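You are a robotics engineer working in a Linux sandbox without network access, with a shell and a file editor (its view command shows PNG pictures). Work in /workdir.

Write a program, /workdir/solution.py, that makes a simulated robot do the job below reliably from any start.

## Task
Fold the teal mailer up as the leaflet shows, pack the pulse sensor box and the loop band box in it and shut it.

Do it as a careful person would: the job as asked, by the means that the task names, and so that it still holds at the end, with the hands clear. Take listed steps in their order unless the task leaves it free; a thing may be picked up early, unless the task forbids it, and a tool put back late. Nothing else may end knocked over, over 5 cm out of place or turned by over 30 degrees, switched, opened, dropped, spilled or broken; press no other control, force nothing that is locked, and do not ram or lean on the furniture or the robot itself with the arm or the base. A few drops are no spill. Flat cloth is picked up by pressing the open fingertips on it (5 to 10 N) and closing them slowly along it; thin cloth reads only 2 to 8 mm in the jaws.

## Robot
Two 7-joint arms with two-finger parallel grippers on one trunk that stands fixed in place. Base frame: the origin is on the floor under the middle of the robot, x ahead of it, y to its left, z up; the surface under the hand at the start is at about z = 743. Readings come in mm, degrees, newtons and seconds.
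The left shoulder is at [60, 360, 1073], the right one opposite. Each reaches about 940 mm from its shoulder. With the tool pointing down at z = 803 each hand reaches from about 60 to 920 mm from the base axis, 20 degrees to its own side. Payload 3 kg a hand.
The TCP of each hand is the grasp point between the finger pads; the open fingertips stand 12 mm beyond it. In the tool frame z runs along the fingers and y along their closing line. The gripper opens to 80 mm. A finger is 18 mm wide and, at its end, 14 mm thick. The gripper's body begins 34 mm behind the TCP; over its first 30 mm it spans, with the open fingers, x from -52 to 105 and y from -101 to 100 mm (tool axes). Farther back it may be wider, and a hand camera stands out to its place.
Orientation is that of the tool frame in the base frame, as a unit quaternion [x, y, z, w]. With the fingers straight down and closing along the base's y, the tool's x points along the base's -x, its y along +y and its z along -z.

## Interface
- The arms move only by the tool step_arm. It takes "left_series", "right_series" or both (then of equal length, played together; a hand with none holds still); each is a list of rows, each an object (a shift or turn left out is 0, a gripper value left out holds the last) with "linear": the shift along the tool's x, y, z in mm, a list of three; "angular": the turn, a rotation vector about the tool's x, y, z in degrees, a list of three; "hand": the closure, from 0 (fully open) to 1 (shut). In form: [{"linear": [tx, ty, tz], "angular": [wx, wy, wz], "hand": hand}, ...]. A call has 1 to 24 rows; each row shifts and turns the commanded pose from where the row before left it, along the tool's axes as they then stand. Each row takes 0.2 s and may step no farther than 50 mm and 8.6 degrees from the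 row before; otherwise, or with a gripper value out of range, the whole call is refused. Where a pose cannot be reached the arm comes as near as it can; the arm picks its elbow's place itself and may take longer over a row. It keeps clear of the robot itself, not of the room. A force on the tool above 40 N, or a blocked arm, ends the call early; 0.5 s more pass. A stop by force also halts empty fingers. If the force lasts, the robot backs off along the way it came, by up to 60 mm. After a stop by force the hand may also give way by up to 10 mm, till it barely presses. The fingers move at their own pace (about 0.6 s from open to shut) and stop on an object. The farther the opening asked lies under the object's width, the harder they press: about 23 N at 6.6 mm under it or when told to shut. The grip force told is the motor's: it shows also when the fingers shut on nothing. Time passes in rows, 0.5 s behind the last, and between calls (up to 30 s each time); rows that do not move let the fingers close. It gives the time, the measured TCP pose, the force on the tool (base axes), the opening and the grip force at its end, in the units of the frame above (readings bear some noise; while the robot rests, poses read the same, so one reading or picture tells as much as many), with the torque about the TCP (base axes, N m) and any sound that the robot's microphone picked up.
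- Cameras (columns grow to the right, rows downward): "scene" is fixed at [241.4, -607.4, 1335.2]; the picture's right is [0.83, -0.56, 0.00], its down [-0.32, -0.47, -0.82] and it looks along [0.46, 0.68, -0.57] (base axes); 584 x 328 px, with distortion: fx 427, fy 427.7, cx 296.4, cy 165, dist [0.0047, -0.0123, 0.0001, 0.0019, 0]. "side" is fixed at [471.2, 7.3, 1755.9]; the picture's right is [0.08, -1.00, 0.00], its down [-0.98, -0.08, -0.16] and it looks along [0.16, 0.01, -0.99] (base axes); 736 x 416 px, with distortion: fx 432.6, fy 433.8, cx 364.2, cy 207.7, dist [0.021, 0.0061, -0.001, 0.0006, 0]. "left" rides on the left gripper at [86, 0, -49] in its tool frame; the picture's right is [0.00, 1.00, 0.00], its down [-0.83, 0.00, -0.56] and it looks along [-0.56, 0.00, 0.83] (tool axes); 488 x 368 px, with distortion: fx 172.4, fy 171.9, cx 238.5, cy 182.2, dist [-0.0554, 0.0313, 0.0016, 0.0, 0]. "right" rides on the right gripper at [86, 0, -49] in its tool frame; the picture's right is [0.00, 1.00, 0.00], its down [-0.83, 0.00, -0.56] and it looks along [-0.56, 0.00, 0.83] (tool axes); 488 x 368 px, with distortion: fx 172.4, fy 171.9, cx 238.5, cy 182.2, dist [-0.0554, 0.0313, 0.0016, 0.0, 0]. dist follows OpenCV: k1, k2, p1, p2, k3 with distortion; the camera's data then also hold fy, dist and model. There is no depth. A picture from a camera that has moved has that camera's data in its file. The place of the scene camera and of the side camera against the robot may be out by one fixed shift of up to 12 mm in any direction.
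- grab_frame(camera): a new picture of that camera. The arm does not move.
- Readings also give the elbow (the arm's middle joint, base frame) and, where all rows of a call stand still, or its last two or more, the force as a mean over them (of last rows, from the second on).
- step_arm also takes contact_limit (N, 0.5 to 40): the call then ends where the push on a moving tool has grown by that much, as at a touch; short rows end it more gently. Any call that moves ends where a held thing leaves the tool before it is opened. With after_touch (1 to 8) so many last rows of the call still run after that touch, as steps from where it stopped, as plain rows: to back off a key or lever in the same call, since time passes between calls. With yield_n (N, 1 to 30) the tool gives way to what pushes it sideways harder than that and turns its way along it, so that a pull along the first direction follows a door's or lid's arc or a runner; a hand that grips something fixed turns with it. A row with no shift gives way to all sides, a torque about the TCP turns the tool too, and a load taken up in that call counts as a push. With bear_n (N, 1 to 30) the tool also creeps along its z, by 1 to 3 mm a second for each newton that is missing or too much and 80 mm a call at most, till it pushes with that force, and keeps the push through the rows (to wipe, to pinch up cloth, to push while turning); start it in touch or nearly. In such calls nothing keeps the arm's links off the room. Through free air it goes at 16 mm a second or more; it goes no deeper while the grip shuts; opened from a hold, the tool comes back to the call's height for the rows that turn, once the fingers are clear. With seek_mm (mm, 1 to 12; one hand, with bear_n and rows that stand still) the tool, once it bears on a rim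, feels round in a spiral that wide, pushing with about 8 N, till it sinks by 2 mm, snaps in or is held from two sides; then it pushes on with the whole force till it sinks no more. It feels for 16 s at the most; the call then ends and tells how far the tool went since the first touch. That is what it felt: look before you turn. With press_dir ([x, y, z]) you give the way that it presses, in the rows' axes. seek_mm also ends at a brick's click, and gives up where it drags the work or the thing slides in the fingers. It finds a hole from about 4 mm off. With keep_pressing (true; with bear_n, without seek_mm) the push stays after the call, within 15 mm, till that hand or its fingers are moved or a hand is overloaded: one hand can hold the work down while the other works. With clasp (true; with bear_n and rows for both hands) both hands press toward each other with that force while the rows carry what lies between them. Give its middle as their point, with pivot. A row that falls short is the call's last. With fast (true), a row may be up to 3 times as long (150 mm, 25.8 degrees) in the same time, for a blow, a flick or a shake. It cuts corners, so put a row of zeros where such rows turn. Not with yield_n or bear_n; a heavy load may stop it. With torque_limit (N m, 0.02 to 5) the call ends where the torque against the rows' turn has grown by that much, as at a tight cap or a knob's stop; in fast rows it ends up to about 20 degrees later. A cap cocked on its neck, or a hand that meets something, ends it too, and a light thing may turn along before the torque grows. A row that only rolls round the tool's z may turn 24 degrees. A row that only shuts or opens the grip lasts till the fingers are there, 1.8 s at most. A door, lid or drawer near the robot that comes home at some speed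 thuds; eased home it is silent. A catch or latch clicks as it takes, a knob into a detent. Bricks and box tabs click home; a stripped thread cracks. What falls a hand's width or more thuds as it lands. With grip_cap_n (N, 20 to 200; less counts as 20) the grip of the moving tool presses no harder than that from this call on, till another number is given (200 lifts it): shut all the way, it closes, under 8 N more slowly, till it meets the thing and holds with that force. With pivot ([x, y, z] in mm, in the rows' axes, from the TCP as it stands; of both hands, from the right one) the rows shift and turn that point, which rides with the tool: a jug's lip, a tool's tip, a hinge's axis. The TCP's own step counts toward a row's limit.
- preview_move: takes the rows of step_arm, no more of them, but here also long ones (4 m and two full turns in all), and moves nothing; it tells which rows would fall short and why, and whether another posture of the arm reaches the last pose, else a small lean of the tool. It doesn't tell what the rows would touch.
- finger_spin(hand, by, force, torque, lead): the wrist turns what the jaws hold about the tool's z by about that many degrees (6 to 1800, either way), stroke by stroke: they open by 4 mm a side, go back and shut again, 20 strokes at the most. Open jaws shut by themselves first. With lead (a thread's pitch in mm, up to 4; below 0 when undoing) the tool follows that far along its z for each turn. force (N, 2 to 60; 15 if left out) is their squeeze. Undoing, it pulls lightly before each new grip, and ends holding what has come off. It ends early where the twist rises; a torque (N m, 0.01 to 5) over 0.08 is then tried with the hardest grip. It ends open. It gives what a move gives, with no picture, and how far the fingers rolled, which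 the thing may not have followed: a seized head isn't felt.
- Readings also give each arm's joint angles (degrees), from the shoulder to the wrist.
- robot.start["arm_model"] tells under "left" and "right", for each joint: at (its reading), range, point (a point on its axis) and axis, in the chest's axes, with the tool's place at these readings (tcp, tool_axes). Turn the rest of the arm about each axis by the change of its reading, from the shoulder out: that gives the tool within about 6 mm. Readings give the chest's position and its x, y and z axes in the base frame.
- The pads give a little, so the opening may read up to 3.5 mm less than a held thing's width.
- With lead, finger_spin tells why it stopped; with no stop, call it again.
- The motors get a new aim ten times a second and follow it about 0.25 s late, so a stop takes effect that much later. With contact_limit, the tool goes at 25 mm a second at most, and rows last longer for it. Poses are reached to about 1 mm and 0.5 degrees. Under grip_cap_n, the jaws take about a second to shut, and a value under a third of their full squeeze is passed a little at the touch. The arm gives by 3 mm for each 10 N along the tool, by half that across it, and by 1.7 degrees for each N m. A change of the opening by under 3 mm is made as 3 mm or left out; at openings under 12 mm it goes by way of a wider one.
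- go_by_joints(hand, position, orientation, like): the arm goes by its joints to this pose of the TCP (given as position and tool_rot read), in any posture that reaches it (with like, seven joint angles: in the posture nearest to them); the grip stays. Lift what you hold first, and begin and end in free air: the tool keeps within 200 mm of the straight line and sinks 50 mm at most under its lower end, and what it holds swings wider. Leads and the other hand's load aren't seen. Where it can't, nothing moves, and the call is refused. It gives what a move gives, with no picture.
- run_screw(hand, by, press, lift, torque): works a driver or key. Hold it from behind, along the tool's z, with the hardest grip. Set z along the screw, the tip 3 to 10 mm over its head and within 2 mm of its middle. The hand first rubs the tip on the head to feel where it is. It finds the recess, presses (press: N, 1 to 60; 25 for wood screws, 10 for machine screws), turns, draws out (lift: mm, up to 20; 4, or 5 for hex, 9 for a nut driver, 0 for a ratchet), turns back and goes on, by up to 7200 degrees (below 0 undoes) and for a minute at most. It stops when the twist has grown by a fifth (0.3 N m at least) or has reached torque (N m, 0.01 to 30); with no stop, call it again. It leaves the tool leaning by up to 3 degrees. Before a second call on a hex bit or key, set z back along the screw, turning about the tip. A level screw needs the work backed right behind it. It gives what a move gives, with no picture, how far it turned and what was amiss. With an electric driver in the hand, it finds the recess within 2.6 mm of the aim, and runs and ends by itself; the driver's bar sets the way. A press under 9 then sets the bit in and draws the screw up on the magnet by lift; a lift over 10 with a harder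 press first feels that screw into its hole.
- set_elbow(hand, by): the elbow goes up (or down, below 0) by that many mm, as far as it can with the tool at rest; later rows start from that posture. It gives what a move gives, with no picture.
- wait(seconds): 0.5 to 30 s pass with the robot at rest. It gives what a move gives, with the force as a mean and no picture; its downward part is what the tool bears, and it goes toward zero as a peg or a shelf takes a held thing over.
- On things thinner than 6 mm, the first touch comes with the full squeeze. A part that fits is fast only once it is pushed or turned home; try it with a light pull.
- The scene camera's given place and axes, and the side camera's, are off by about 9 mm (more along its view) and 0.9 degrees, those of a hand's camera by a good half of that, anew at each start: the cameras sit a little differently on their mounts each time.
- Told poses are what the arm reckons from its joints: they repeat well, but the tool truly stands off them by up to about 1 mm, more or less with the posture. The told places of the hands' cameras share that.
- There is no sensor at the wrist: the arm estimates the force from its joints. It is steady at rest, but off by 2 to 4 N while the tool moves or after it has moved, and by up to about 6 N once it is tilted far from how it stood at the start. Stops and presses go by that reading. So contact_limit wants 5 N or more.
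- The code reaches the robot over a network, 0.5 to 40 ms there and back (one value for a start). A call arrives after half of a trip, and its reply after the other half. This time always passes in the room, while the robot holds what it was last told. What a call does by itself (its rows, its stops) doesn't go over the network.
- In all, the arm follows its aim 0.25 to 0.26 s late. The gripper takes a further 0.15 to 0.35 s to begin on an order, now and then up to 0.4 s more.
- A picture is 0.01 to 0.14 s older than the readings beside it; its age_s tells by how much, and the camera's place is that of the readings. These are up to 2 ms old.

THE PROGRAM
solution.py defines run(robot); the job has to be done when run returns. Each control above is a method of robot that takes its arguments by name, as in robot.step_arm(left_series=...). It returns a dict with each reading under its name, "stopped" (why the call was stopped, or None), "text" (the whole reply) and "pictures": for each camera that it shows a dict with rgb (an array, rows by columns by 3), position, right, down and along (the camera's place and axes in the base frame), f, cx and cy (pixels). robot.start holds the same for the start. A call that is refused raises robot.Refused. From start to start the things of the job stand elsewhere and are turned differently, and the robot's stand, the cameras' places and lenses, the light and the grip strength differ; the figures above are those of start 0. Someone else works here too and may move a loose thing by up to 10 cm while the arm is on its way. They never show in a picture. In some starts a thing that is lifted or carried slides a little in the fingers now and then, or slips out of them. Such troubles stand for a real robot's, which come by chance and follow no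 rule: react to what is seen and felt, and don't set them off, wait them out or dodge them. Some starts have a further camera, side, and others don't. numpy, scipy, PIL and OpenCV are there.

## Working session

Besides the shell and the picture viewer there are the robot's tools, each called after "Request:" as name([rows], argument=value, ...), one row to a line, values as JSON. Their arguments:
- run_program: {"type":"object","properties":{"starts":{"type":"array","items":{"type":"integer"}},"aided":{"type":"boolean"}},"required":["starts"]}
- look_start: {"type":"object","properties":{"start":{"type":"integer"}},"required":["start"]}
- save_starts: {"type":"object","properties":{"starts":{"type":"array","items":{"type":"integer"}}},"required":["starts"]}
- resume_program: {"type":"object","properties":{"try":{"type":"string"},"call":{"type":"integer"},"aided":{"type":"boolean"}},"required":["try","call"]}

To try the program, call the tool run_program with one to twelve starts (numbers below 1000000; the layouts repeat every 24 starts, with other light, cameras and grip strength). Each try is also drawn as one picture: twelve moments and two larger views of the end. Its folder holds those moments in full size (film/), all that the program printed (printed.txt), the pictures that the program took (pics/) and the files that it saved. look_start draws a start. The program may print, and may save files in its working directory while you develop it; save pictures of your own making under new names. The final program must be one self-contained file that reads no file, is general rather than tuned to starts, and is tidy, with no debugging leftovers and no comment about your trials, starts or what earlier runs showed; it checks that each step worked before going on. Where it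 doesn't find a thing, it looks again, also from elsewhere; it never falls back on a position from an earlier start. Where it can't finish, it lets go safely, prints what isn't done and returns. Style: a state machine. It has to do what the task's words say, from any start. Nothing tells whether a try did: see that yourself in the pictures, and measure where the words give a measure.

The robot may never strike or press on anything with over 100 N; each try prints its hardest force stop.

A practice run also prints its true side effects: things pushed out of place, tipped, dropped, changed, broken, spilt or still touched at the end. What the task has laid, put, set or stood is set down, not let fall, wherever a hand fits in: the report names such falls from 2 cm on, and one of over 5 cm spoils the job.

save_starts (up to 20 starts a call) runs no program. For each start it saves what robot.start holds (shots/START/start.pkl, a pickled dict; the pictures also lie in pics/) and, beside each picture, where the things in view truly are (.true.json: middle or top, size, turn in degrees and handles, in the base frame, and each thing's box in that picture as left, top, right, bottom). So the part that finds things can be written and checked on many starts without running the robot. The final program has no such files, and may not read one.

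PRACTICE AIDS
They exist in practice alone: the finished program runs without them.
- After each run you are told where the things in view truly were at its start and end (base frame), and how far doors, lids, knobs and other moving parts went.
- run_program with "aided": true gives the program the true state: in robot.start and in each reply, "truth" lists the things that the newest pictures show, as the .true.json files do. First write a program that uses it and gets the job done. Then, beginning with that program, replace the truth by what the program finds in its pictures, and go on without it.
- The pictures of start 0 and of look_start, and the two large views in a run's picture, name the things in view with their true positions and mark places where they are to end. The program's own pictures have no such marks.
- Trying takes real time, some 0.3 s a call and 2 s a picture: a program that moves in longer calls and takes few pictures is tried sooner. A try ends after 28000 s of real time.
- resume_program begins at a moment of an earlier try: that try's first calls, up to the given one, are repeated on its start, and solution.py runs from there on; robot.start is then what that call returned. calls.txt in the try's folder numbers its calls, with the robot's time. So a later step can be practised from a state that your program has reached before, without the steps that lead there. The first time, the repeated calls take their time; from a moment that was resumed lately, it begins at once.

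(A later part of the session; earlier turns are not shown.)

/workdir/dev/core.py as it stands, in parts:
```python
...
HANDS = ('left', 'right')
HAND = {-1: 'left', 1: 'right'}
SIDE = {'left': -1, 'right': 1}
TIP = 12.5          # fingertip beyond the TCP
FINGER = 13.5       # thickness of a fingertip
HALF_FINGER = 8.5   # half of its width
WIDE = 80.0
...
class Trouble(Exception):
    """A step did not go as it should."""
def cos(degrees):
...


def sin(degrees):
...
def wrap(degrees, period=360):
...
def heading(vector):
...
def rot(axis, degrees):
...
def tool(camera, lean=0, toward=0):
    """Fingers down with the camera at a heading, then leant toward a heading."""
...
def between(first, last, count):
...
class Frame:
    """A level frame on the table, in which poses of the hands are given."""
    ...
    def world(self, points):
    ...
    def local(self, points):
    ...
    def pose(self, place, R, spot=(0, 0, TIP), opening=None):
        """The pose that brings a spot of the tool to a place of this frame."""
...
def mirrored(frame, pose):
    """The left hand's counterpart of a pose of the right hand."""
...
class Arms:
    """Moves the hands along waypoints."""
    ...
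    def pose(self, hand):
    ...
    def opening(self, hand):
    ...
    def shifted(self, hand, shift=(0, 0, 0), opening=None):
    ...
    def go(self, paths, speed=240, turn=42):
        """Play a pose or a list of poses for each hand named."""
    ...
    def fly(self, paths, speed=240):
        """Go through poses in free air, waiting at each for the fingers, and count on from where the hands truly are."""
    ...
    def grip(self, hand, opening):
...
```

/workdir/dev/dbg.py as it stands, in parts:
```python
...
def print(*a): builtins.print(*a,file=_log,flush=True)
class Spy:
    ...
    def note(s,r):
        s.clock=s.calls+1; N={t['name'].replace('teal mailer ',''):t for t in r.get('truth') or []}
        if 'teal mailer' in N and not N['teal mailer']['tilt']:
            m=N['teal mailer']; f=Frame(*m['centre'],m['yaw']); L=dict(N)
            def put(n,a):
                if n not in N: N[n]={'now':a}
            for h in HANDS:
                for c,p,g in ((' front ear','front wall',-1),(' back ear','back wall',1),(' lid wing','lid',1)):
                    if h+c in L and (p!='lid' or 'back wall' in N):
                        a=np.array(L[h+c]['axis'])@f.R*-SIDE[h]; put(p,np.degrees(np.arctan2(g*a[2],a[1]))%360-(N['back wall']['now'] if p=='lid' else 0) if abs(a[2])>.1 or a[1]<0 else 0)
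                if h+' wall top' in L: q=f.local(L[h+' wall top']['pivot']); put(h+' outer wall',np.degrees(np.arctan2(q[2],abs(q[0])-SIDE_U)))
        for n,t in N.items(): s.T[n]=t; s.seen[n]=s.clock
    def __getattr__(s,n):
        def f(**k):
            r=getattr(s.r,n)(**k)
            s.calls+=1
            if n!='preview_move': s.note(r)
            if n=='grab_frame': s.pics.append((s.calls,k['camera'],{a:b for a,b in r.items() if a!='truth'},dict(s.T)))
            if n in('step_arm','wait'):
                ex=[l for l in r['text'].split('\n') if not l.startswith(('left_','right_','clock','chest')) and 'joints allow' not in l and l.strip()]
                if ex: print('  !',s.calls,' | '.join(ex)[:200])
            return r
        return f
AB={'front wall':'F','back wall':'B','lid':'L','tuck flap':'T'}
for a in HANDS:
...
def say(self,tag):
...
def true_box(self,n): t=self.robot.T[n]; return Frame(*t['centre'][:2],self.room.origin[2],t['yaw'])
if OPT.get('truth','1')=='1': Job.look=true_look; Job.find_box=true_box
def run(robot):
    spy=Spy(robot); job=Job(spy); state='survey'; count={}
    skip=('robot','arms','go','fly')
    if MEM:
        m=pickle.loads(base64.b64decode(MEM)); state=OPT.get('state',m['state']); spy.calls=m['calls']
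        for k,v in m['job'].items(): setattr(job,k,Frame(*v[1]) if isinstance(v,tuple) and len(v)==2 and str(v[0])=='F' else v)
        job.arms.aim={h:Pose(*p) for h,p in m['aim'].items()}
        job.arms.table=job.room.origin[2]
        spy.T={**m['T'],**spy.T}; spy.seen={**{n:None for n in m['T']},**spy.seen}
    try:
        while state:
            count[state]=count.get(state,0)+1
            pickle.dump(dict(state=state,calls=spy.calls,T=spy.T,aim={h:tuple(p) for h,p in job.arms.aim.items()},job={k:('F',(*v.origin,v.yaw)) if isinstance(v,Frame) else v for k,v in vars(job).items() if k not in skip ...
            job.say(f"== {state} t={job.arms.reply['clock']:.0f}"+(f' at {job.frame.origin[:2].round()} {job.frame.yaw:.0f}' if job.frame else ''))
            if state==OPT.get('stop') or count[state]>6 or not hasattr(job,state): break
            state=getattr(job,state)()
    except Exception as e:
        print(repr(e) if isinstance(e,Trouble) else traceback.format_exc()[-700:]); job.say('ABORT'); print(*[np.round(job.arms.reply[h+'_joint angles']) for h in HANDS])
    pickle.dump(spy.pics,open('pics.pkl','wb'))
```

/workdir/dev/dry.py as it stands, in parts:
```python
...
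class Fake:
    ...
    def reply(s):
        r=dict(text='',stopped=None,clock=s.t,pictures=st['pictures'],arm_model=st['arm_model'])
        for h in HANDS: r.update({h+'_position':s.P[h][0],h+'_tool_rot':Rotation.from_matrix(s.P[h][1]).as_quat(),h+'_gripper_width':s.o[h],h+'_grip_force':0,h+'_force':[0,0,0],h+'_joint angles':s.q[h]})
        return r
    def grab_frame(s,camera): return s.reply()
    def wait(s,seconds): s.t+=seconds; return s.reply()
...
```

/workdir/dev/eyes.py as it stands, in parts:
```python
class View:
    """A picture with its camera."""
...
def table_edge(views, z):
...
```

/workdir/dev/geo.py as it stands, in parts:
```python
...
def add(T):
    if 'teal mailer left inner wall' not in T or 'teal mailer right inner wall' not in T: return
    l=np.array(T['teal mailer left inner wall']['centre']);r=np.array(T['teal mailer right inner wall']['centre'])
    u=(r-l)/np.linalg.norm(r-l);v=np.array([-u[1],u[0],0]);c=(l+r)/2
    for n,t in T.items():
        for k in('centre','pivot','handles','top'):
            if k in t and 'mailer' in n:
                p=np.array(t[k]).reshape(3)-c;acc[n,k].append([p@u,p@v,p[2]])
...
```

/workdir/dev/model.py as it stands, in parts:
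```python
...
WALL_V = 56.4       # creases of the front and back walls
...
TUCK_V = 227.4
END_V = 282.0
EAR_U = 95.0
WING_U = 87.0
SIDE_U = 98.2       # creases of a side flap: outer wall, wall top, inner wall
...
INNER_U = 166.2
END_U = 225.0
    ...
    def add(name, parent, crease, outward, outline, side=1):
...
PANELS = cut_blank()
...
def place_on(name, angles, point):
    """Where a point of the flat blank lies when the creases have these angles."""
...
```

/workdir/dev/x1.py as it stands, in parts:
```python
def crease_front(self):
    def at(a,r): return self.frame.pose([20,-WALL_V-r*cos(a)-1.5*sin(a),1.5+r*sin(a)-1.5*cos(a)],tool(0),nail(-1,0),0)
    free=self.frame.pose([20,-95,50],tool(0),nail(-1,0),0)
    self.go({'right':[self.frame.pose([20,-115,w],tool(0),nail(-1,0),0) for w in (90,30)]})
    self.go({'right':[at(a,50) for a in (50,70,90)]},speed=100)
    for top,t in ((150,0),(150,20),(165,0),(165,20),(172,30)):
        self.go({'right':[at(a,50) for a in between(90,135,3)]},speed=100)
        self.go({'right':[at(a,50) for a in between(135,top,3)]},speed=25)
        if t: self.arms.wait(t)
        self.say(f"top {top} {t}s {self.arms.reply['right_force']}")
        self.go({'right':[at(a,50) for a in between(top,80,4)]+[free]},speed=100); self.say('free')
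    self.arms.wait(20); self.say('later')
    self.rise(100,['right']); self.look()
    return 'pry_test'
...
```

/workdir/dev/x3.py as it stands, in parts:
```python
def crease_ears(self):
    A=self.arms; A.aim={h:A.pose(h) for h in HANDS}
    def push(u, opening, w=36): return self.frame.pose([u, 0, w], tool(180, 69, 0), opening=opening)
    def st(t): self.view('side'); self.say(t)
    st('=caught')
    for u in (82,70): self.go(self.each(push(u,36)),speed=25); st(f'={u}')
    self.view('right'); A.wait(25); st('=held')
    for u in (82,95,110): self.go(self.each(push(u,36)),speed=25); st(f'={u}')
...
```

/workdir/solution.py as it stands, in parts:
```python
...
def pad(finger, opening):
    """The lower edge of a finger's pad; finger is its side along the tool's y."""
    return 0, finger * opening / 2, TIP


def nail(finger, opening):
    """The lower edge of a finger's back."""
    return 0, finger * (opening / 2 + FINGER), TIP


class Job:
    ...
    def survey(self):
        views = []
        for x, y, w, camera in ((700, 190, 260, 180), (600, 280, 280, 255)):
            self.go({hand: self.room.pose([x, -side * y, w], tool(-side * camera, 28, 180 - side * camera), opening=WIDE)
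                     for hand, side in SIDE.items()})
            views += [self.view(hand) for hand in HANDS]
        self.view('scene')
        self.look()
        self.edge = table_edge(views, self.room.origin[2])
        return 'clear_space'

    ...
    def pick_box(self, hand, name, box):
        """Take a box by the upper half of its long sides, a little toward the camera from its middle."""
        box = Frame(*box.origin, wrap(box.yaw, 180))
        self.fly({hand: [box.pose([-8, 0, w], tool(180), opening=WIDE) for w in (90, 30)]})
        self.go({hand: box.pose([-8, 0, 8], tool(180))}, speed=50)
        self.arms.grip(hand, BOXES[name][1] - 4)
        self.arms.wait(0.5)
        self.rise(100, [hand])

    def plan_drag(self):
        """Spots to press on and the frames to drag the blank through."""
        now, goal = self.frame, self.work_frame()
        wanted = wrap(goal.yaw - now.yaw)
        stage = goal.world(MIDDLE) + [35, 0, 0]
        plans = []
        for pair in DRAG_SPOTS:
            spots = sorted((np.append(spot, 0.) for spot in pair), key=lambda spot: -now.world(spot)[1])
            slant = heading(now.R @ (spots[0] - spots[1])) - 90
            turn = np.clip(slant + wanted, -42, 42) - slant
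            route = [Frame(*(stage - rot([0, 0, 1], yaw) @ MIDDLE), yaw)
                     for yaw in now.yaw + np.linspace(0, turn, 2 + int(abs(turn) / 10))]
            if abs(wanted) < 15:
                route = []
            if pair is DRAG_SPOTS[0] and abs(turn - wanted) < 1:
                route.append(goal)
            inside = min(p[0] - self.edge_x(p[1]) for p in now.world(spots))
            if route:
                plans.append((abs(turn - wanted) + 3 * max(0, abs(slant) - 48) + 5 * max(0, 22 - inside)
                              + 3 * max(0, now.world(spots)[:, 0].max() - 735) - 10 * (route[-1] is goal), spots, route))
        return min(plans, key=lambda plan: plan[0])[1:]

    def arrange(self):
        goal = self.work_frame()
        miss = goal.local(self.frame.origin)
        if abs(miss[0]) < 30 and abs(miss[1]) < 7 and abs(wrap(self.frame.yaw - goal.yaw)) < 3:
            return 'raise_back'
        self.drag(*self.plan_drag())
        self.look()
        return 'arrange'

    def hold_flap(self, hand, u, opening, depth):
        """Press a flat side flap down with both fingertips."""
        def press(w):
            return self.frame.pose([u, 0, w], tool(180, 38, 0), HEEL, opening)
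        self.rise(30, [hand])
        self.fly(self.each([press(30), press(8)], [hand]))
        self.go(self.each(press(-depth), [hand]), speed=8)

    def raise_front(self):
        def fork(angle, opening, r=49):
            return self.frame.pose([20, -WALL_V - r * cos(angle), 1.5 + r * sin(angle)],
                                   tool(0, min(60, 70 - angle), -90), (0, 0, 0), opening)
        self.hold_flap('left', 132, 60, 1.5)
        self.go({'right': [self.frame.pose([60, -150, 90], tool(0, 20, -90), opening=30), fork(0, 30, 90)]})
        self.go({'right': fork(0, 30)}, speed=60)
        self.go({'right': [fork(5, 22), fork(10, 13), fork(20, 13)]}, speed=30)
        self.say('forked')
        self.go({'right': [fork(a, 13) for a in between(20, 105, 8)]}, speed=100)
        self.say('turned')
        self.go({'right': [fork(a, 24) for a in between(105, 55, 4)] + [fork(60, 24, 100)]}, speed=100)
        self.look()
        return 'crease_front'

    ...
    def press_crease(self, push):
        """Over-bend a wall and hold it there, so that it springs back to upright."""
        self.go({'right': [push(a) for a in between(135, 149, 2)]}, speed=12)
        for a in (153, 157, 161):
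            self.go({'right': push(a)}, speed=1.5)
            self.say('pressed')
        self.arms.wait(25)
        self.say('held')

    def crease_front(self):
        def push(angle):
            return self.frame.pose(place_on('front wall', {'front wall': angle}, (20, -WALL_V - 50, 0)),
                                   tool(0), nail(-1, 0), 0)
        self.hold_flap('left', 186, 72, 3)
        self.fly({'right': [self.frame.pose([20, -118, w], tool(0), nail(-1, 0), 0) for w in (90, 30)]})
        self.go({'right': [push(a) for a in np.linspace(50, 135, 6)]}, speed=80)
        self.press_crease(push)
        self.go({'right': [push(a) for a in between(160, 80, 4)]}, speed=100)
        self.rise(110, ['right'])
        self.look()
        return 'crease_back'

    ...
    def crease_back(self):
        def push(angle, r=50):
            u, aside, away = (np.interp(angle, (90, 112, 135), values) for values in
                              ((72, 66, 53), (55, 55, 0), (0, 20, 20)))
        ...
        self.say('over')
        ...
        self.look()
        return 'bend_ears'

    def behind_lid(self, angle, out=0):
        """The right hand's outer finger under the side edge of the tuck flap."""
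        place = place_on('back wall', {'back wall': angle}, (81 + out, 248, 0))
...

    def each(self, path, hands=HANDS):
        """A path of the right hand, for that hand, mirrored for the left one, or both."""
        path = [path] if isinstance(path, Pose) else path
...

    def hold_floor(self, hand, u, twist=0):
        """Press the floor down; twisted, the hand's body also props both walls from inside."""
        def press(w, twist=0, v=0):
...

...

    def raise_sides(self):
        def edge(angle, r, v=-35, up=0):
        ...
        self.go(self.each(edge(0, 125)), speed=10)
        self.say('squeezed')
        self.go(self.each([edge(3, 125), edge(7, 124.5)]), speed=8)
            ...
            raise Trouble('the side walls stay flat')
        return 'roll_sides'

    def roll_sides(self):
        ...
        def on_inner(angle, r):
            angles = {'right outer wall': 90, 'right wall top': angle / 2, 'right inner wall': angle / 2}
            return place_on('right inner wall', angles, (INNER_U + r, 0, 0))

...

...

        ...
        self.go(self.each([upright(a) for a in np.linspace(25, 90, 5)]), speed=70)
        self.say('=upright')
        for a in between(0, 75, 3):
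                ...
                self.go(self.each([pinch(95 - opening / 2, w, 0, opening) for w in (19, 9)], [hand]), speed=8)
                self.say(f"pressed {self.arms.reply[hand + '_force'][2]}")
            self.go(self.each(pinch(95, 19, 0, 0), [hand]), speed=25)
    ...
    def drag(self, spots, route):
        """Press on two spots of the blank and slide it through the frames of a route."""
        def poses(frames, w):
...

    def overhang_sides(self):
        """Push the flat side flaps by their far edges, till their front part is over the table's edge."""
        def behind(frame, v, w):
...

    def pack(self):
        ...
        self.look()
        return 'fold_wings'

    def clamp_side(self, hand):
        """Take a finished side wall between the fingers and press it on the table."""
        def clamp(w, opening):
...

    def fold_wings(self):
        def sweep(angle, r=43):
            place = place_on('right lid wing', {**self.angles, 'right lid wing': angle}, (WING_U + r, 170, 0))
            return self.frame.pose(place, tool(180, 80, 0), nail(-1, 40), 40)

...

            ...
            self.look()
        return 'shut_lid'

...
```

View /workdir/view/a.png

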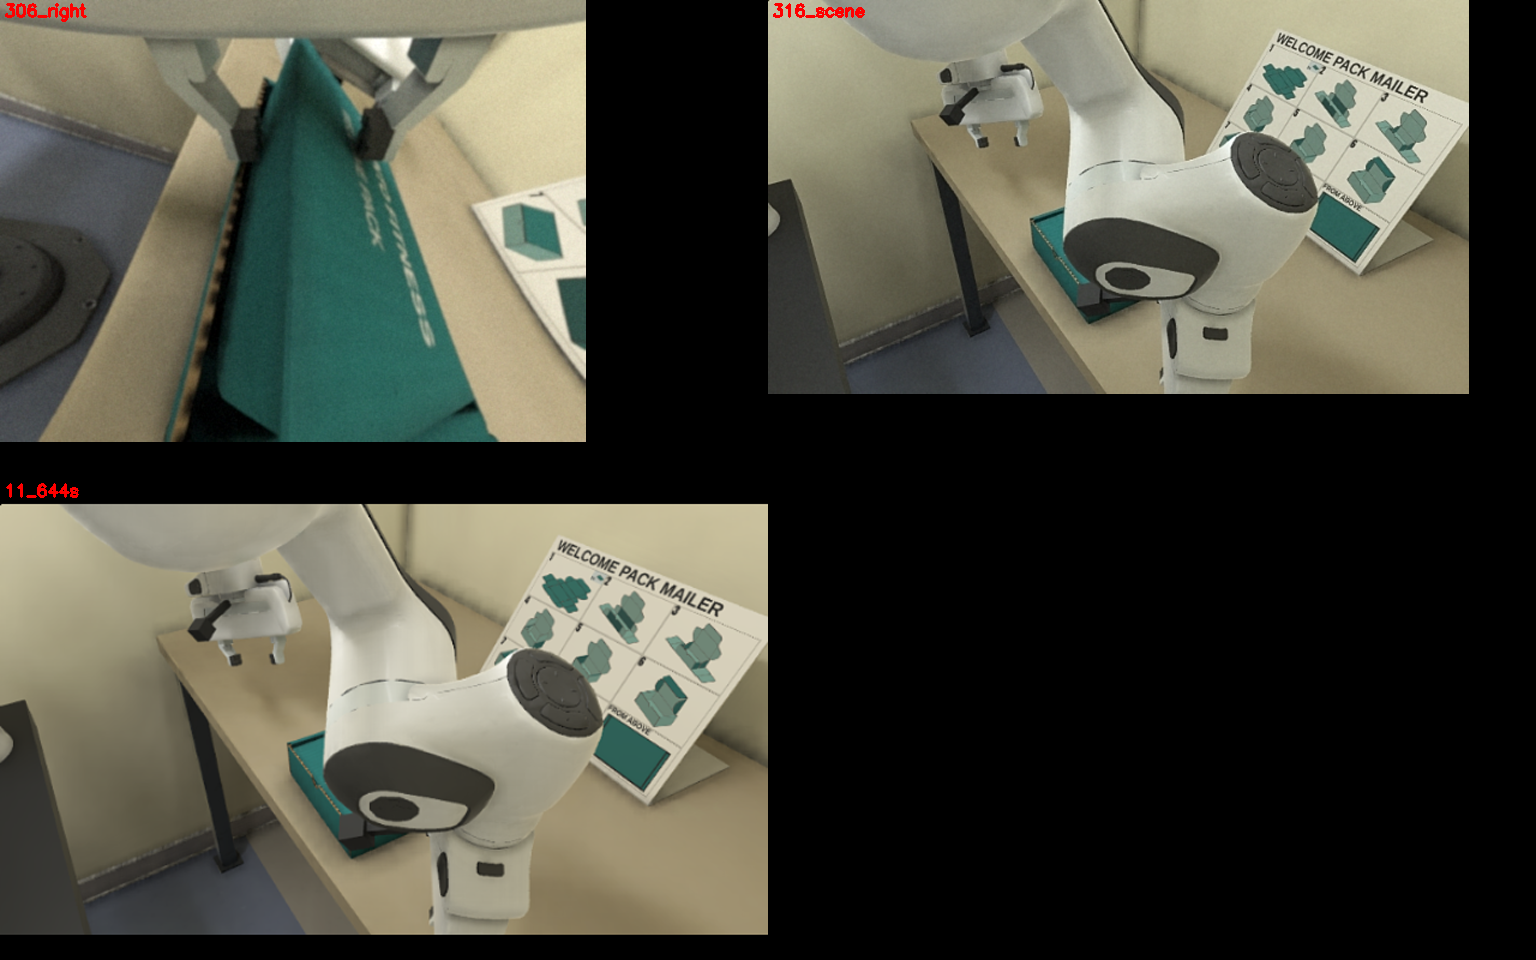

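```bash
cd /workdir; cp dev/job.py dev/job_v1.py
cat > dev/job.py <<'E'
MIDDLE = np.array([0, 45, 0.])  # the flat blank lies within BLANK_RADIUS of this point
BLANK_RADIUS = 245
DRAG_SPOTS = [((-193, 0), (193, 0)), ((0, -87), (0, 255)), ((-120, -85), (110, 182)), ((120, -85), (-110, 182))]
HEEL = (-HALF_FINGER, 0, TIP)   # the lowest corner of a fingertip when the camera leans upward
SET_TIME = 25                   # seconds for which an over-bent crease is held
OTHER = {'left': 'right', 'right': 'left'}


def pad(finger, opening):
    """The lower edge of a finger's pad; finger is its side along the tool's y."""
    return 0, finger * opening / 2, TIP


def nail(finger, opening):
    """The lower edge of a finger's back."""
    return 0, finger * (opening / 2 + FINGER), TIP


class Job:
    """The states of the job. Each looks whether its goal is reached and then names the next
    state; otherwise it works toward the goal and names itself, so that the work is checked."""

    def __init__(self, robot):
        self.robot = robot
        self.arms = Arms(robot)
        self.go, self.fly = self.arms.go, self.arms.fly
        self.room = Frame(0, 0, 740)
        self.frame = None
        self.angles = dict.fromkeys(PANELS, 0.)
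        self.edge = None
        self.seen_at = None
        self.latched = set()
        self.packed = set()

    # Places and postures

    def edge_x(self, y):
        return self.edge[0] + self.edge[1] * y

    def work_frame(self, depth=85, y=-70):
        """A frame that is square to the table's edge, this far behind it."""
        return Frame(self.edge_x(y) + depth, y, self.room.origin[2], -90 - np.degrees(np.arctan(self.edge[1])))

    def each(self, path, hands=HANDS, frame=None):
        """A path of the right hand, for that hand, mirrored for the left one, or both."""
        path = [path] if isinstance(path, Pose) else path
        return {hand: [pose if hand == 'right' else mirrored(frame or self.frame, pose) for pose in path]
                for hand in hands}

    def rise(self, height, hands=HANDS):
        self.go({hand: self.arms.shifted(hand, [0, 0, max(0, height - self.room.local(self.arms.aim[hand].p)[2])])
                 for hand in hands})

    def stand_by(self, hands=HANDS):
        frame = self.work_frame(y=np.clip(self.frame.origin[1], -170, 30))
        self.fly(self.each(frame.pose([260, -40, 130], tool(-120, 20, 0), opening=WIDE), hands, frame))

    def retreat(self):
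        """Get the hands clear after a move has gone wrong."""
        self.fly({hand: self.arms.shifted(hand, opening=min(WIDE, self.arms.opening(hand) + 15)) for hand in HANDS})
        self.go({hand: self.arms.shifted(hand, -60 * self.arms.aim[hand].R[:, 2]) for hand in HANDS}, speed=60)
        self.rise(260)

    # Seeing

    def view(self, camera):
        return View(self.robot.grab_frame(camera=camera)['pictures'][camera])

    def look(self, *parts):
        """Find the mailer and the angles of its creases anew; the parts named may have moved far."""
        if self.seen_at != self.arms.reply['clock']:
            self.stand_by()
            frame = self.work_frame(y=np.clip(self.frame.origin[1], -170, 30))
            self.fly(self.each(frame.pose([215, -70, 160], tool(160, 75, -20)), frame=frame))
            self.arms.wait(0.5)
            self.views = [self.view(hand) for hand in HANDS]
            self.seen_at = self.arms.reply['clock']
        self.measure(parts)

    # Holding

    def hold_flap(self, hand, u, opening, depth):
        """Press a flat side flap down with both fingertips."""
        def press(w):
            return self.frame.pose([u, 0, w], tool(180, 38, 0), HEEL, opening)
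        self.fly(self.each([self.frame.pose([230, 0, 70], tool(180, 38, 0), HEEL, opening), press(30), press(8)], [hand]))
        self.go(self.each(press(-depth), [hand]), speed=8)

    def hold_floor(self, hand, u, twist=0):
        """Press the floor down; twisted, the hand's body also props both walls from inside."""
        def press(w, twist=0, v=0):
            return self.frame.pose([u, v, w], tool(-90 - twist), opening=WIDE)
        self.fly(self.each([press(90, v=-40), press(75), press(9), press(8, twist)], [hand]))
        self.go(self.each(press(-1.5, twist), [hand]), speed=8)

    def hold_side(self, hand):
        """Take a finished side wall between the fingers and press it on the table."""
        def clamp(w, opening):
            return self.frame.pose([95, -34, w], tool(-90, 14, -90), opening=opening)
        self.stand_by([hand])
        self.fly(self.each([clamp(85, 40), clamp(34, 40), clamp(34, 0)], [hand]))
        self.go(self.each(clamp(27, 0), [hand]), speed=10)

    def pick_box(self, hand, name):
        """Take a box by the upper half of its long sides, a little toward the camera from its middle."""
        def grasp(w):
            return {hand: Frame(*box.origin, wrap(box.yaw, 180)).pose([-8, 0, w], tool(180), opening=WIDE)}
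        box = self.find_box(name)
        self.stand_by([hand])
        self.fly(grasp(110))
        self.view(hand)
        box = self.find_box(name)
        self.fly(grasp(40))
        self.view(hand)
        box = self.find_box(name)
        self.go(grasp(30))
        self.go(grasp(8), speed=50)
        self.arms.grip(hand, BOXES[name][1] - 5)
        self.arms.wait(0.5)
        self.rise(50, [hand])
        if self.arms.reply[hand + '_grip_force'] < 5:
            raise Trouble(f'the {name} is not in the hand')

    # Getting ready

    def survey(self):
        views = []
        for x, y, w, camera in ((700, 190, 260, 180), (600, 280, 280, 255)):
            self.go({hand: self.room.pose([x, -side * y, w], tool(-side * camera, 28, 180 - side * camera), opening=WIDE)
                     for hand, side in SIDE.items()})
            self.arms.wait(0.5)
            views += [self.view(hand) for hand in HANDS]
        self.measure(())
        self.edge = table_edge(views, self.room.origin[2])
        return 'clear_space'

    def clear_space(self):
        """Put the boxes aside if they lie where the blank or the hands have to go."""
        start, end = self.frame.world(MIDDLE), self.work_frame().world(MIDDLE)
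        for name in BOXES:
            box = self.find_box(name)
            if min(np.linalg.norm(p - box.origin) for p in np.linspace(start, end, 9)) > BLANK_RADIUS + 110:
                continue
            side = 1 if box.origin[1] < start[1] else -1
            y = min(max(-side * start[1], -side * end[1]) + BLANK_RADIUS + 150, 580) * -side
            spot = Frame(self.edge_x(y) + 110, y, self.room.origin[2])
            if np.linalg.norm(spot.origin - box.origin) < 40:
                continue
            hand = HAND[side]
            self.pick_box(hand, name)
            self.go({hand: [spot.pose([-8, 0, w], tool(180)) for w in (38, 8)]})
            self.arms.grip(hand, WIDE)
            self.rise(110, [hand])
            self.view(hand)
            self.stand_by([hand])
            return 'clear_space'
        return 'arrange'

    def plan_drag(self):
        """Spots to press on and the frames to drag the blank through."""
        now, goal = self.frame, self.work_frame()
        wanted = wrap(goal.yaw - now.yaw)
        stage = goal.world(MIDDLE) + [35, 0, 0]
        plans = []
        for pair in DRAG_SPOTS:
            spots = sorted((np.append(spot, 0.) for spot in pair), key=lambda spot: -now.world(spot)[1])
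            slant = heading(now.R @ (spots[0] - spots[1])) - 90
            turn = np.clip(slant + wanted, -42, 42) - slant
            route = [Frame(*(stage - rot([0, 0, 1], yaw) @ MIDDLE), yaw)
                     for yaw in now.yaw + np.linspace(0, turn, 2 + int(abs(turn) / 10))]
            if abs(wanted) < 15:
                route = []
            if pair is DRAG_SPOTS[0] and abs(turn - wanted) < 1:
                route.append(goal)
            inside = min(p[0] - self.edge_x(p[1]) for p in now.world(spots))
            if route:
                plans.append((abs(turn - wanted) + 3 * max(0, abs(slant) - 48) + 5 * max(0, 22 - inside)
                              + 3 * max(0, now.world(spots)[:, 0].max() - 735) - 10 * (route[-1] is goal), spots, route))
        return min(plans, key=lambda plan: plan[0])[1:]

    def drag(self, spots, route):
        """Press on two spots of the blank and slide it through the frames of a route."""
        def poses(frames, w):
            return {hand: [self.room.pose([*frame.world(spot)[:2], w], tool(side * 115, 20, -side * 65), HEEL, 10)
                           for frame in frames] for (hand, side), spot in zip(SIDE.items(), spots)}
        self.fly(poses([self.frame], 50))
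        self.fly(poses([self.frame], 9), speed=100)
        self.go(poses([self.frame], 0), speed=8)
        self.go(poses(route, 0), speed=40)
        self.rise(80)

    def arrange(self):
        """Lay the blank square, with its front wall partly over the table's edge."""
        self.look()
        goal = self.work_frame()
        miss = goal.local(self.frame.origin)
        if abs(miss[0]) < 30 and abs(miss[1]) < 7 and abs(wrap(self.frame.yaw - goal.yaw)) < 3:
            return 'raise_back'
        self.drag(*self.plan_drag())
        return 'arrange'

    # Front and back walls

    def behind_lid(self, angle, out=0):
        """The right hand's outer finger under the side edge of the tuck flap."""
        place = place_on('back wall', {'back wall': angle}, (81 + out, 248, 0))
        swing = np.interp(self.frame.world(place)[0], (790, 890), (0, -24))
        return self.frame.pose(place, tool(swing - 90, 55, swing), (HALF_FINGER, -WIDE / 2, TIP - 20), WIDE)

    def raise_back(self):
        """Tip the blank over the table's edge to get a finger under its far end, and lift that."""
        def seesaw(w):
            return self.frame.pose([-35, -108, w], tool(-90), HEEL, 0)

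        self.look('back wall')
        if self.angles['back wall'] > 20:
            return 'raise_front'
        self.stand_by()
        self.fly({'left': [seesaw(60), seesaw(8)], 'right': [self.behind_lid(30, 28), self.behind_lid(12, 28)]})
        self.go({'left': seesaw(-5)}, speed=4)
        self.say('tilted')
        self.go({'right': self.behind_lid(12)}, speed=40)
        self.go({'left': seesaw(8)}, speed=10)
        self.rise(60, ['left'])
        self.hold_floor('left', 42)
        self.say('held')
        self.go({'right': [self.behind_lid(a) for a in between(12, 80, 7)]}, speed=100)
        self.say('up')
        self.go({'right': [self.behind_lid(a) for a in between(80, 28, 5)] + [self.behind_lid(28, 90)]}, speed=120)
        self.rise(170)
        return 'raise_back'

    def raise_front(self):
        """Take the overhanging front wall loosely between the fingers and turn it up."""
        def fork(angle, opening, r=49):
            return self.frame.pose([20, -WALL_V - r * cos(angle), 1.5 + r * sin(angle)],
                                   tool(0, min(60, 70 - angle), -90), (0, 0, 0), opening)

        self.look('front wall')
        if self.angles['front wall'] > 35:
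            return 'crease_front'
        self.hold_flap('left', 132, 60, 1.5)
        self.stand_by(['right'])
        self.fly({'right': [self.frame.pose([60, -150, 90], tool(0, 20, -90), opening=30), fork(0, 30, 90)]})
        self.go({'right': fork(0, 30)}, speed=60)
        self.go({'right': [fork(5, 22), fork(10, 13), fork(20, 13)]}, speed=30)
        self.go({'right': [fork(a, 13) for a in between(20, 105, 8)]}, speed=100)
        self.say('turned')
        self.go({'right': [fork(a, 24) for a in between(105, 55, 4)] + [fork(60, 24, 100)]}, speed=100)
        self.rise(60)
        return 'raise_front'

    def press_crease(self, push):
        """Over-bend a wall and hold it there, so that it springs back to upright."""
        self.go({'right': [push(142), push(149)]}, speed=12)
        self.go({'right': [push(155), push(161)]}, speed=1.3)
        self.arms.wait(SET_TIME)
        self.say('held')

    def crease_front(self):
        def push(angle):
            return self.frame.pose(place_on('front wall', {'front wall': angle}, (20, -WALL_V - 50, 0)),
                                   tool(0), nail(-1, 0), 0)

        self.look('front wall')
        if self.angles['front wall'] > 85:
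            return 'crease_back'
        self.hold_flap('left', 186, 72, 3)
        self.stand_by(['right'])
        self.fly({'right': [self.frame.pose([20, -118, w], tool(0), nail(-1, 0), 0) for w in (90, 30)]})
        self.go({'right': [push(a) for a in np.linspace(50, 135, 6)]}, speed=80)
        self.press_crease(push)
        self.go({'right': [push(a) for a in between(160, 80, 4)]}, speed=100)
        self.rise(110)
        return 'crease_front'

    def crease_back(self):
        def push(angle, r=50):
            u, aside, away = (np.interp(angle, (90, 112, 135), values) for values in
                              ((72, 66, 53), (55, 55, 0), (0, 20, 20)))
            return self.frame.pose(place_on('back wall', {'back wall': angle}, (u, WALL_V + r, 0)),
                                   rot([1, 0, 0], -away) @ tool(-90, aside, 0), (HALF_FINGER, -WIDE / 2 - FINGER, TIP))

        self.look('back wall')
        if self.angles['back wall'] > 85:
            return 'bend_ears'
        self.hold_flap('left', 186, 72, 3)
        self.stand_by(['right'])
        start = self.angles['back wall'] - 7
        self.fly({'right': [self.behind_lid(start + 20, 110), self.behind_lid(start, 40), self.behind_lid(start)]})
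        self.go({'right': [self.behind_lid(a) for a in between(start, 85, 7)]
                 + [push(a, 162) for a in np.linspace(95, 135, 6)]}, speed=100)
        self.go({'right': push(135)}, speed=50)
        self.say('slid')
        self.press_crease(push)
        self.go({'right': [push(135), self.frame.pose([0, 150, 70], tool(-90))]}, speed=80)
        self.go({'right': self.frame.pose([270, 150, 110], tool(-90))})
        self.rise(110)
        return 'crease_back'

    # Ears

    def ears_under(self, angle):
        """The hands on whose side an ear is not yet bent this far."""
        self.look(*(hand + ear for hand in HANDS for ear in EARS))
        return [hand for hand in HANDS if min(self.angles[hand + ear] for ear in EARS) < angle]

    def bend_ears(self):
        """Sweep the ears of one side inward, one after the other."""
        def sweep(end, angle, out=0):
            v = WALL_V - 40 * sin(angle) + 1.5 * cos(angle)
            return self.frame.pose([EAR_U + 40 * cos(angle) + out, end * v, 37], tool(180, 62, 0),
                                   (HALF_FINGER, end * min(v, WIDE) / 2, TIP), min(v, WIDE))

        worker = self.ears_under(22)[:1]
        if not worker:
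            return 'crease_ears'
        helper = OTHER[worker[0]]
        self.stand_by([helper])
        self.hold_floor(helper, 5, 26)
        for end in (-1, 1):
            self.fly(self.each([sweep(end, -55, 50), sweep(end, -55)], worker))
            self.go(self.each([sweep(end, a) for a in between(-55, 80, 6)], worker), speed=50)
            self.go(self.each(sweep(end, 70, 60), worker), speed=100)
            self.say('free')
        self.go(self.each([self.frame.pose([5, v, w], tool(-90 - twist))
                           for v, w, twist in ((0, 8, 26), (0, 9, 0), (-20, 30, 0), (-35, 100, 0))], [helper]))
        self.rise(100)
        return 'bend_ears'

    def crease_ears(self):
        """Over-bend both ears of one side, then set the walls upright again."""
        def push(u, opening, w=36):
            return self.frame.pose([u, 0, w], tool(180, 69, 0), opening=opening)

        def nudge(end, u, v):
            return self.frame.pose([u, end * v, 36], tool(180 + end * 15, 69, end * 15), pad(end, WIDE), WIDE)

        worker = self.ears_under(70)[:1]
        if not worker:
            return 'raise_sides'
        self.hold_flap(OTHER[worker[0]], 186, 72, 1.5)
        self.fly(self.each([push(170, WIDE, 70), push(150, WIDE)], worker))
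        self.go(self.each([push(128, WIDE), push(128, 60), push(120, 60), push(120, 44), push(95, 44)], worker), speed=40)
        self.go(self.each(push(68, 44), worker), speed=25)
        self.say('pushed')
        self.arms.wait(SET_TIME)
        self.go(self.each([push(68, 32), push(78, 32), push(78, 18), push(110, 18)], worker), speed=25)
        self.say('back')
        for end in (-1, 1):
            self.fly(self.each([nudge(end, 122, 68), nudge(end, 86, 68)], worker))
            self.go(self.each([nudge(end, 86, 55), nudge(end, 86, 64), nudge(end, 122, 64)], worker), speed=30)
        self.go(self.each(push(170, WIDE, 70), worker))
        self.rise(70)
        return 'crease_ears'

    # Side walls

    def overhang_sides(self):
        """Push the flat side flaps by their far edges, till their front part is over the table's edge."""
        def behind(frame, v, w):
            return self.each(frame.pose([205, v, w], tool(180, 42, 0), (-HALF_FINGER, -FINGER, TIP), 0), frame=frame)
        goal = self.work_frame(12, self.frame.origin[1])
        self.fly(behind(self.frame, 62, 60))
        self.fly(behind(self.frame, 62, 6))
        self.go(behind(self.frame, 60, 0.6), speed=6)
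        self.go(behind(self.frame, 50, 0.6), speed=15)
        self.go(behind(goal, 50, 0.6), speed=30)
        self.go(behind(goal, 56, 6), speed=30)
        self.rise(60)

    def raise_sides(self):
        """Squeeze the side flaps by their ends, carry the mailer back onto the table and bend them up."""
        def edge(angle, r, v=-35, up=0):
            return self.frame.pose([SIDE_U + r * cos(angle), v, r * sin(angle) - 6 + up], tool(-90, 12, 0), nail(1, 0), 0)

        self.look('left side', 'right side')
        if min(self.angles[hand + ' outer wall'] for hand in HANDS) > 10:
            return 'roll_sides'
        if self.frame.origin[0] - self.edge_x(self.frame.origin[1]) > 20:
            self.overhang_sides()
            return 'raise_sides'
        self.stand_by()
        self.fly(self.each([edge(0, 140, up=70), edge(0, 140, up=18)]))
        self.go(self.each(edge(0, 139)), speed=8)
        self.go(self.each(edge(0, 125)), speed=10)
        self.say('squeezed')
        self.go(self.each([edge(3, 125), edge(7, 124.5)]), speed=8)
        self.go(self.each(edge(9, 124, 45)), speed=40)
        self.say('carried')
        self.go(self.each([edge(a, r, 45) for a, r in ((15, 123), (30, 119), (50, 117), (72, 115))]), speed=30)
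        self.say('raised')
        self.go(self.each([edge(a, 121, 45) for a in (60, 45, 30)] + [edge(30, 150, 45)]), speed=100)
        return 'raise_sides'

    def roll_sides(self):
        """Stand the outer walls up and roll the inner walls over the ears."""
        def upright(angle, out=0):
            r = END_U - SIDE_U
            return self.frame.pose([SIDE_U + 3 + r * cos(angle) + out, 0, r * sin(angle) - 14], tool(-90), nail(1, WIDE), WIDE)

        def over(angle):
            angles = {'right outer wall': 90, 'right wall top': angle / 2, 'right inner wall': angle / 2}
            return self.frame.pose(place_on('right inner wall', angles, (INNER_U + 46, 0, 0)),
                                   tool(-90, angle / 5, 0), nail(1, WIDE))

        self.look('left side', 'right side')
        if len(self.latched) == 2:
            return 'pack'
        self.stand_by()
        self.fly(self.each([upright(45, 50), upright(22, 15)]))
        self.go(self.each([upright(a) for a in np.linspace(25, 90, 5)]), speed=70)
        self.say('=upright')
        self.go(self.each([over(25), over(50), over(75), self.astride(56, 64, 70, 22)]), speed=30)
        self.say('level')
        self.go(self.each(self.astride(56, 64, 70, 40), ['left']))
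        for hand in ('right', 'left'):
            self.latch(hand)
        return 'roll_sides'

    def astride(self, u, w, opening, lean=0):
        """The right hand over its side wall, with the inner finger's pad at this place."""
        return self.frame.pose([u, 0, w], tool(-90, lean, 0), pad(1, opening), opening)

    def latch(self, hand):
        """Pinch an inner wall upright and press the wall down with the palm, till its tabs click into their slots."""
        def move(speed, *poses):
            self.go(self.each([self.astride(*pose) for pose in poses], [hand]), speed, turn=15)
        clicks = self.arms.clicks
        move(12, (58, 55, 46, 10), (63, 36, 38, 3), (72, 22, 28), (77, 21, 23), (83, 22, 17), (90, 23, 10), (95, 23, 0))
        for depth in (9, 6, 5):
            self.arms.grip(hand, 0)
            self.arms.wait(1)
            self.say('pinch')
            self.arms.grip(hand, 7)
            move(8, (91.5, depth, 7))
            self.say(f"pressed {self.arms.reply[hand + '_force'][2]}")
            move(25, (91.5, 20, 7))
            if self.arms.clicks > clicks:
                self.latched.add(hand)
                break
        self.arms.grip(hand, 40)
        move(8, (75, 11, 40))
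        self.say('seated')
        self.go(self.each([self.astride(75, 30, 40), self.frame.pose([95, -25, 100], tool(-90))], [hand]))
        self.stand_by([hand])

    # Packing and shutting

    def pack(self):
        self.look()
        for name, hand in zip(BOXES, HANDS):
            if name in self.packed:
                continue
            self.pick_box(hand, name)
            self.fly(self.each([self.frame.pose(place, tool(-90)) for place in
                                ((235, -25, 38), (225, -25, 85), (35, -25, 85), (35, -5, 80))], [hand]))
            self.view(hand)
            self.go(self.each(self.frame.pose([35, -3, 19.5], tool(-90)), [hand]), speed=60)
            self.say('down')
            self.arms.grip(hand, BOXES[name][1] + 8)
            self.go(self.each(self.frame.pose([35, -15, 85], tool(-90)), [hand]))
            self.packed.add(name)
            return 'pack'
        return 'fold_wings'

    def fold_wings(self):
        """Sweep a wing of the lid forward and pinch it against the lid, so that it stays square."""
        def sweep(angle, r=43):
            place = place_on('right lid wing', {**self.angles, 'right lid wing': angle}, (WING_U + r, 170, 0))
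            return self.frame.pose(place, tool(180, 80, 0), nail(-1, 40), 40)

        def pinch(u, gap, opening):
            return self.frame.pose(place_on('lid', self.angles, (u, 170, -gap)), tool(180, 80, 0), pad(1, opening), opening)

        self.look('left lid wing', 'right lid wing')
        worker = [hand for hand in HANDS if self.angles[hand + ' lid wing'] < 91][:1]
        if not worker:
            return 'shut_lid'
        helper = OTHER[worker[0]]
        self.hold_side(helper)
        self.fly(self.each([sweep(-8, 90), sweep(-12)], worker))
        self.go(self.each([sweep(a) for a in between(0, 90, 6)] + [pinch(57, 9, 40)], worker), speed=30)
        self.say('in')
        self.go(self.each([pinch(57, 4, 25), pinch(57, 0, 9)], worker), speed=5)
        self.say('pinched')
        self.arms.wait(SET_TIME)
        self.go(self.each([pinch(57, 5, 40), pinch(57, 8, WIDE)], worker), speed=20)
        self.go(self.each(pinch(170, 8, WIDE), worker))
        self.arms.grip(helper, 40)
        self.rise(100)
        return 'fold_wings'

    def shut_lid(self):
        """Bend the tuck flap, lead it in behind the front wall and press the lid home."""
        def hold(w):
            return self.frame.pose([94, 0, w], tool(180, 65, 0), HEEL, 64)

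        def folded(tilt, tuck=0):
            return {**self.angles, 'lid': tilt + 90 - self.angles['back wall'], 'tuck flap': tuck}

        def on_tuck(tilt, tuck, reach, opening, shift=(0, 0, 0)):
            place = place_on('tuck flap', folded(tilt, tuck), (-10, TUCK_V + reach, 0)) + shift
            return self.frame.pose(place, tool(0, max(0, tilt - 43), -90), pad(1, opening), opening)

        def on_edge(more_tilt, more_tuck, press):
            return on_tuck(tilt + more_tilt, tuck + more_tuck, END_V - TUCK_V, 64, (0, 6, -press))

        def on_lid(tilt):
            return self.frame.pose(place_on('lid', folded(tilt), (-10, TUCK_V - 35, 0)), tool(0), pad(-1, 60), 60)

        self.look('lid')
        tilt, tuck = self.angles['lid'] + self.angles['back wall'] - 90, self.angles['tuck flap']
        if tilt > 86 and tuck > 75:
            return 'done'
        self.fly(self.each([hold(85), hold(69)], ['left']))
        self.go(self.each(hold(60), ['left']), speed=8)
        self.stand_by(['right'])
        self.rise(270, ['right'])
        self.fly({'right': on_edge(0, 0, -20)})
        self.go({'right': on_edge(0, 0, 3)}, speed=15)
        self.go({'right': [on_edge(8, 4, 4), on_edge(3, 35, 7)]}, speed=12)
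        self.say('edge')
        self.go({'right': [on_edge(2, 55, 3), on_edge(2, 72, 1), on_edge(3, 88, 1), on_tuck(tilt + 5, 106, 48, 64)]}, speed=15)
        self.arms.grip('right', 46)
        self.say('corner')
        self.go({'right': [on_tuck(a, 109, reach, 46) for a, reach in
                           ((18, 41), (33, 37), (43, 36), (54, 36), (63, 36), (70, 36))]}, speed=30)
        self.say('in')
        self.go({'right': [on_lid(a) for a in (73, 80, 86, 95)]}, speed=15, turn=15)
        self.say('down')
        self.arms.wait(5)
        self.rise(110)
        return 'shut_lid'


def run(robot):
    job, state = Job(robot), 'survey'
    while state != 'done':
        state = getattr(job, state)()
E
dev/rep model.py <<'E'
Panel = namedtuple(
=====
BOXES = {'pulse sensor box': (80, 50, 18), 'loop band box': (90, 48, 17)}
EARS = (' front ear', ' back ear')

Panel = namedtuple(
E
python3 - <<'E'
s=open('/workdir/dev/dbg.py').read()
s=s.replace("Job.look=true_look","Job.measure=true_look")
s=s.replace("""        for n,t in N.items(): s.T[n]=t; s.seen[n]=s.clock""","""        for n in (*BOXES,'teal mailer'):
            if n in N and n in s.T:
                a,b=np.array(s.T[n]['centre']),np.array(N[n]['centre']); near=min(np.linalg.norm(np.array(s.last[h+'_position'])-c) for h in HANDS for c in (a,b))
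                if np.linalg.norm(a-b)>(12 if n=='teal mailer' else 8) and near>25: print('  ~',s.calls,n,a,'->',b,'hand',round(near),'last seen',s.seen[n])
        for n,t in N.items(): s.T[n]=t; s.seen[n]=s.clock""")
s=s.replace("        s.clock=s.calls+1;","        if 'left_position' in r: s.last=r\n        s.clock=s.calls+1;")
s=s.replace("{a:b for a,b in r.items() if a!='truth'},dict(s.T)))","r['pictures'][k['camera']],{n:{**t,'age':s.clock-(s.seen[n] or 0)} for n,t in s.T.items()},s.state,{a:b for a,b in s.last.items() if a.endswith(('_position','_tool_rot','_width'))}))")
s=s.replace("            count[state]=count.get(state,0)+1\n","            count[state]=count.get(state,0)+1; spy.state=state\n")
s=s.replace("skip=('robot','arms','go','fly')","skip=('robot','arms','go','fly','views','seen_at')")
s=s.replace("count[state]>6","count[state]>(8 if state=='arrange' else 4)")
open('/workdir/dev/dbg.py','w').write(s)
E
dev/mk 030_start0 raise_front state=raise_back; python3 dev/dry.py 2>/dev/null | cut -c1-200 | sort -u | head -20; python3 - <<'E'
import json,glob
for i in range(24):
    f=glob.glob(f'/workdir/shots/{i}/pics/*scene.true.json')
    if f:
        T=json.load(open(f[0])); T=T if isinstance(T,list) else T.get('things',T)
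        print(i,*[(t['centre'][:2],t['yaw'],t['size'][0]) for t in T if t['name'] in('teal mailer','pulse sensor box','loop band box')])
E
```

```text
resume 030_start0 call 36
100 == raise_back t=129 at [529. -68.] -90 | 
84 == raise_back t=96 at [529. -68.] -90 | 
ack t=64 at [529. -68.] -90 | 
hold_floor go(each(press(-1.5, twist), [hand]), speed=8)   | lfinger-lo:3
raise_back go({'left': seesaw(-5)}, speed=4)   | lfinger-F:-6
raise_back go({'left': seesaw(8)}, speed=10)   | lfinger-F:-4
0 ([568.0, 10.0], -70.0, 196.0) ([747.0, 370.0], -172.0, 80.0) ([621.0, -292.0], -76.0, 90.0)
1 ([687.0, -41.0], 126.0, 196.0) ([689.0, 348.0], 80.0, 80.0) ([747.0, -370.0], 163.0, 90.0)
2 ([672.0, 129.0], -40.0, 196.0) ([625.0, 399.0], -140.0, 80.0) ([626.0, -236.0], 19.0, 90.0)
3 ([576.0, 43.0], -98.0, 196.0) ([730.0, 322.0], -10.0, 80.0) ([712.0, -381.0], -139.0, 90.0)
4 ([632.0, 12.0], -169.0, 196.0) ([602.0, 291.0], 21.0, 80.0) ([477.0, -304.0], 57.0, 90.0)
5 ([583.0, 68.0], -68.0, 196.0) ([666.0, 312.0], -150.0, 80.0) ([699.0, -267.0], 103.0, 90.0)
6 ([609.0, -23.0], -121.0, 196.0) ([713.0, 236.0], -155.0, 80.0) ([668.0, -309.0], 39.0, 90.0)
7 ([657.0, 140.0], -40.0, 196.0) ([625.0, 448.0], 25.0, 80.0) ([651.0, -141.0], 116.0, 90.0)
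8 ([593.0, 76.0], -63.0, 196.0) ([659.0, 379.0], -84.0, 80.0) ([650.0, -317.0], -118.0, 90.0)
9 ([577.0, 28.0], -53.0, 196.0) ([680.0, 380.0], 101.0, 80.0) ([616.0, -254.0], 117.0, 90.0)
10 ([575.0, -24.0], -103.0, 196.0) ([593.0, 317.0], -113.0, 80.0) ([664.0, -333.0], 97.0, 90.0)
11 ([584.0, 38.0], -91.0, 196.0) ([731.0, 289.0], -118.0, 80.0) ([602.0, -280.0], 21.0, 90.0)
12 ([642.0, -112.0], -10.0, 196.0) ([695.0, 257.0], 115.0, 80.0) ([662.0, -365.0], -122.0, 90.0)
13 ([559.0, -62.0], -101.0, 196.0) ([538.0, 252.0], 110.0, 80.0) ([609.0, -478.0], -20.0, 90.0)
14 ([578.0, 133.0], -133.0, 196.0) ([663.0, 414.0], -5.0, 80.0) ([759.0, -359.0], 57.0, 90.0)
15 ([619.0, 23.0], -40.0, 196.0) ([781.0, 443.0], 15.0, 80.0) ([552.0, -230.0], 108.0, 90.0)
16 ([561.0, 7.0], -122.0, 196.0) ([617.0, 318.0], 132.0, 80.0) ([611.0, -268.0], -62.0, 90.0)
17 ([615.0, 31.0], -33.0, 196.0) ([581.0, 336.0], -52.0, 80.0) ([582.0, -351.0], 94.0, 90.0)
18 ([595.0, 47.0], -69.0, 196.0) ([749.0, 393.0], -70.0, 80.0) ([685.0, -249.0], -127.0, 90.0)
19 ([642.0, 18.0], -168.0, 196.0) ([686.0, 291.0], 79.0, 80.0) ([543.0, -333.0], -40.0, 90.0)
20 ([670.0, -267.0], 49.0, 196.0) ([869.0, 203.0], -118.0, 80.0) ([705.0, -504.0], 58.0, 90.0)
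21 ([649.0, 62.0], -28.0, 196.0) ([794.0, 453.0], 66.0, 80.0) ([638.0, -261.0], -108.0, 90.0)
22 ([619.0, 19.0], -61.0, 196.0) ([666.0, 286.0], 117.0, 80.0) ([585.0, -398.0], 117.0, 90.0)
23 ([631.0, 111.0], -48.0, 196.0) ([722.0, 504.0], -132.0, 80.0) ([712.0, -241.0], 19.0, 90.0)
```

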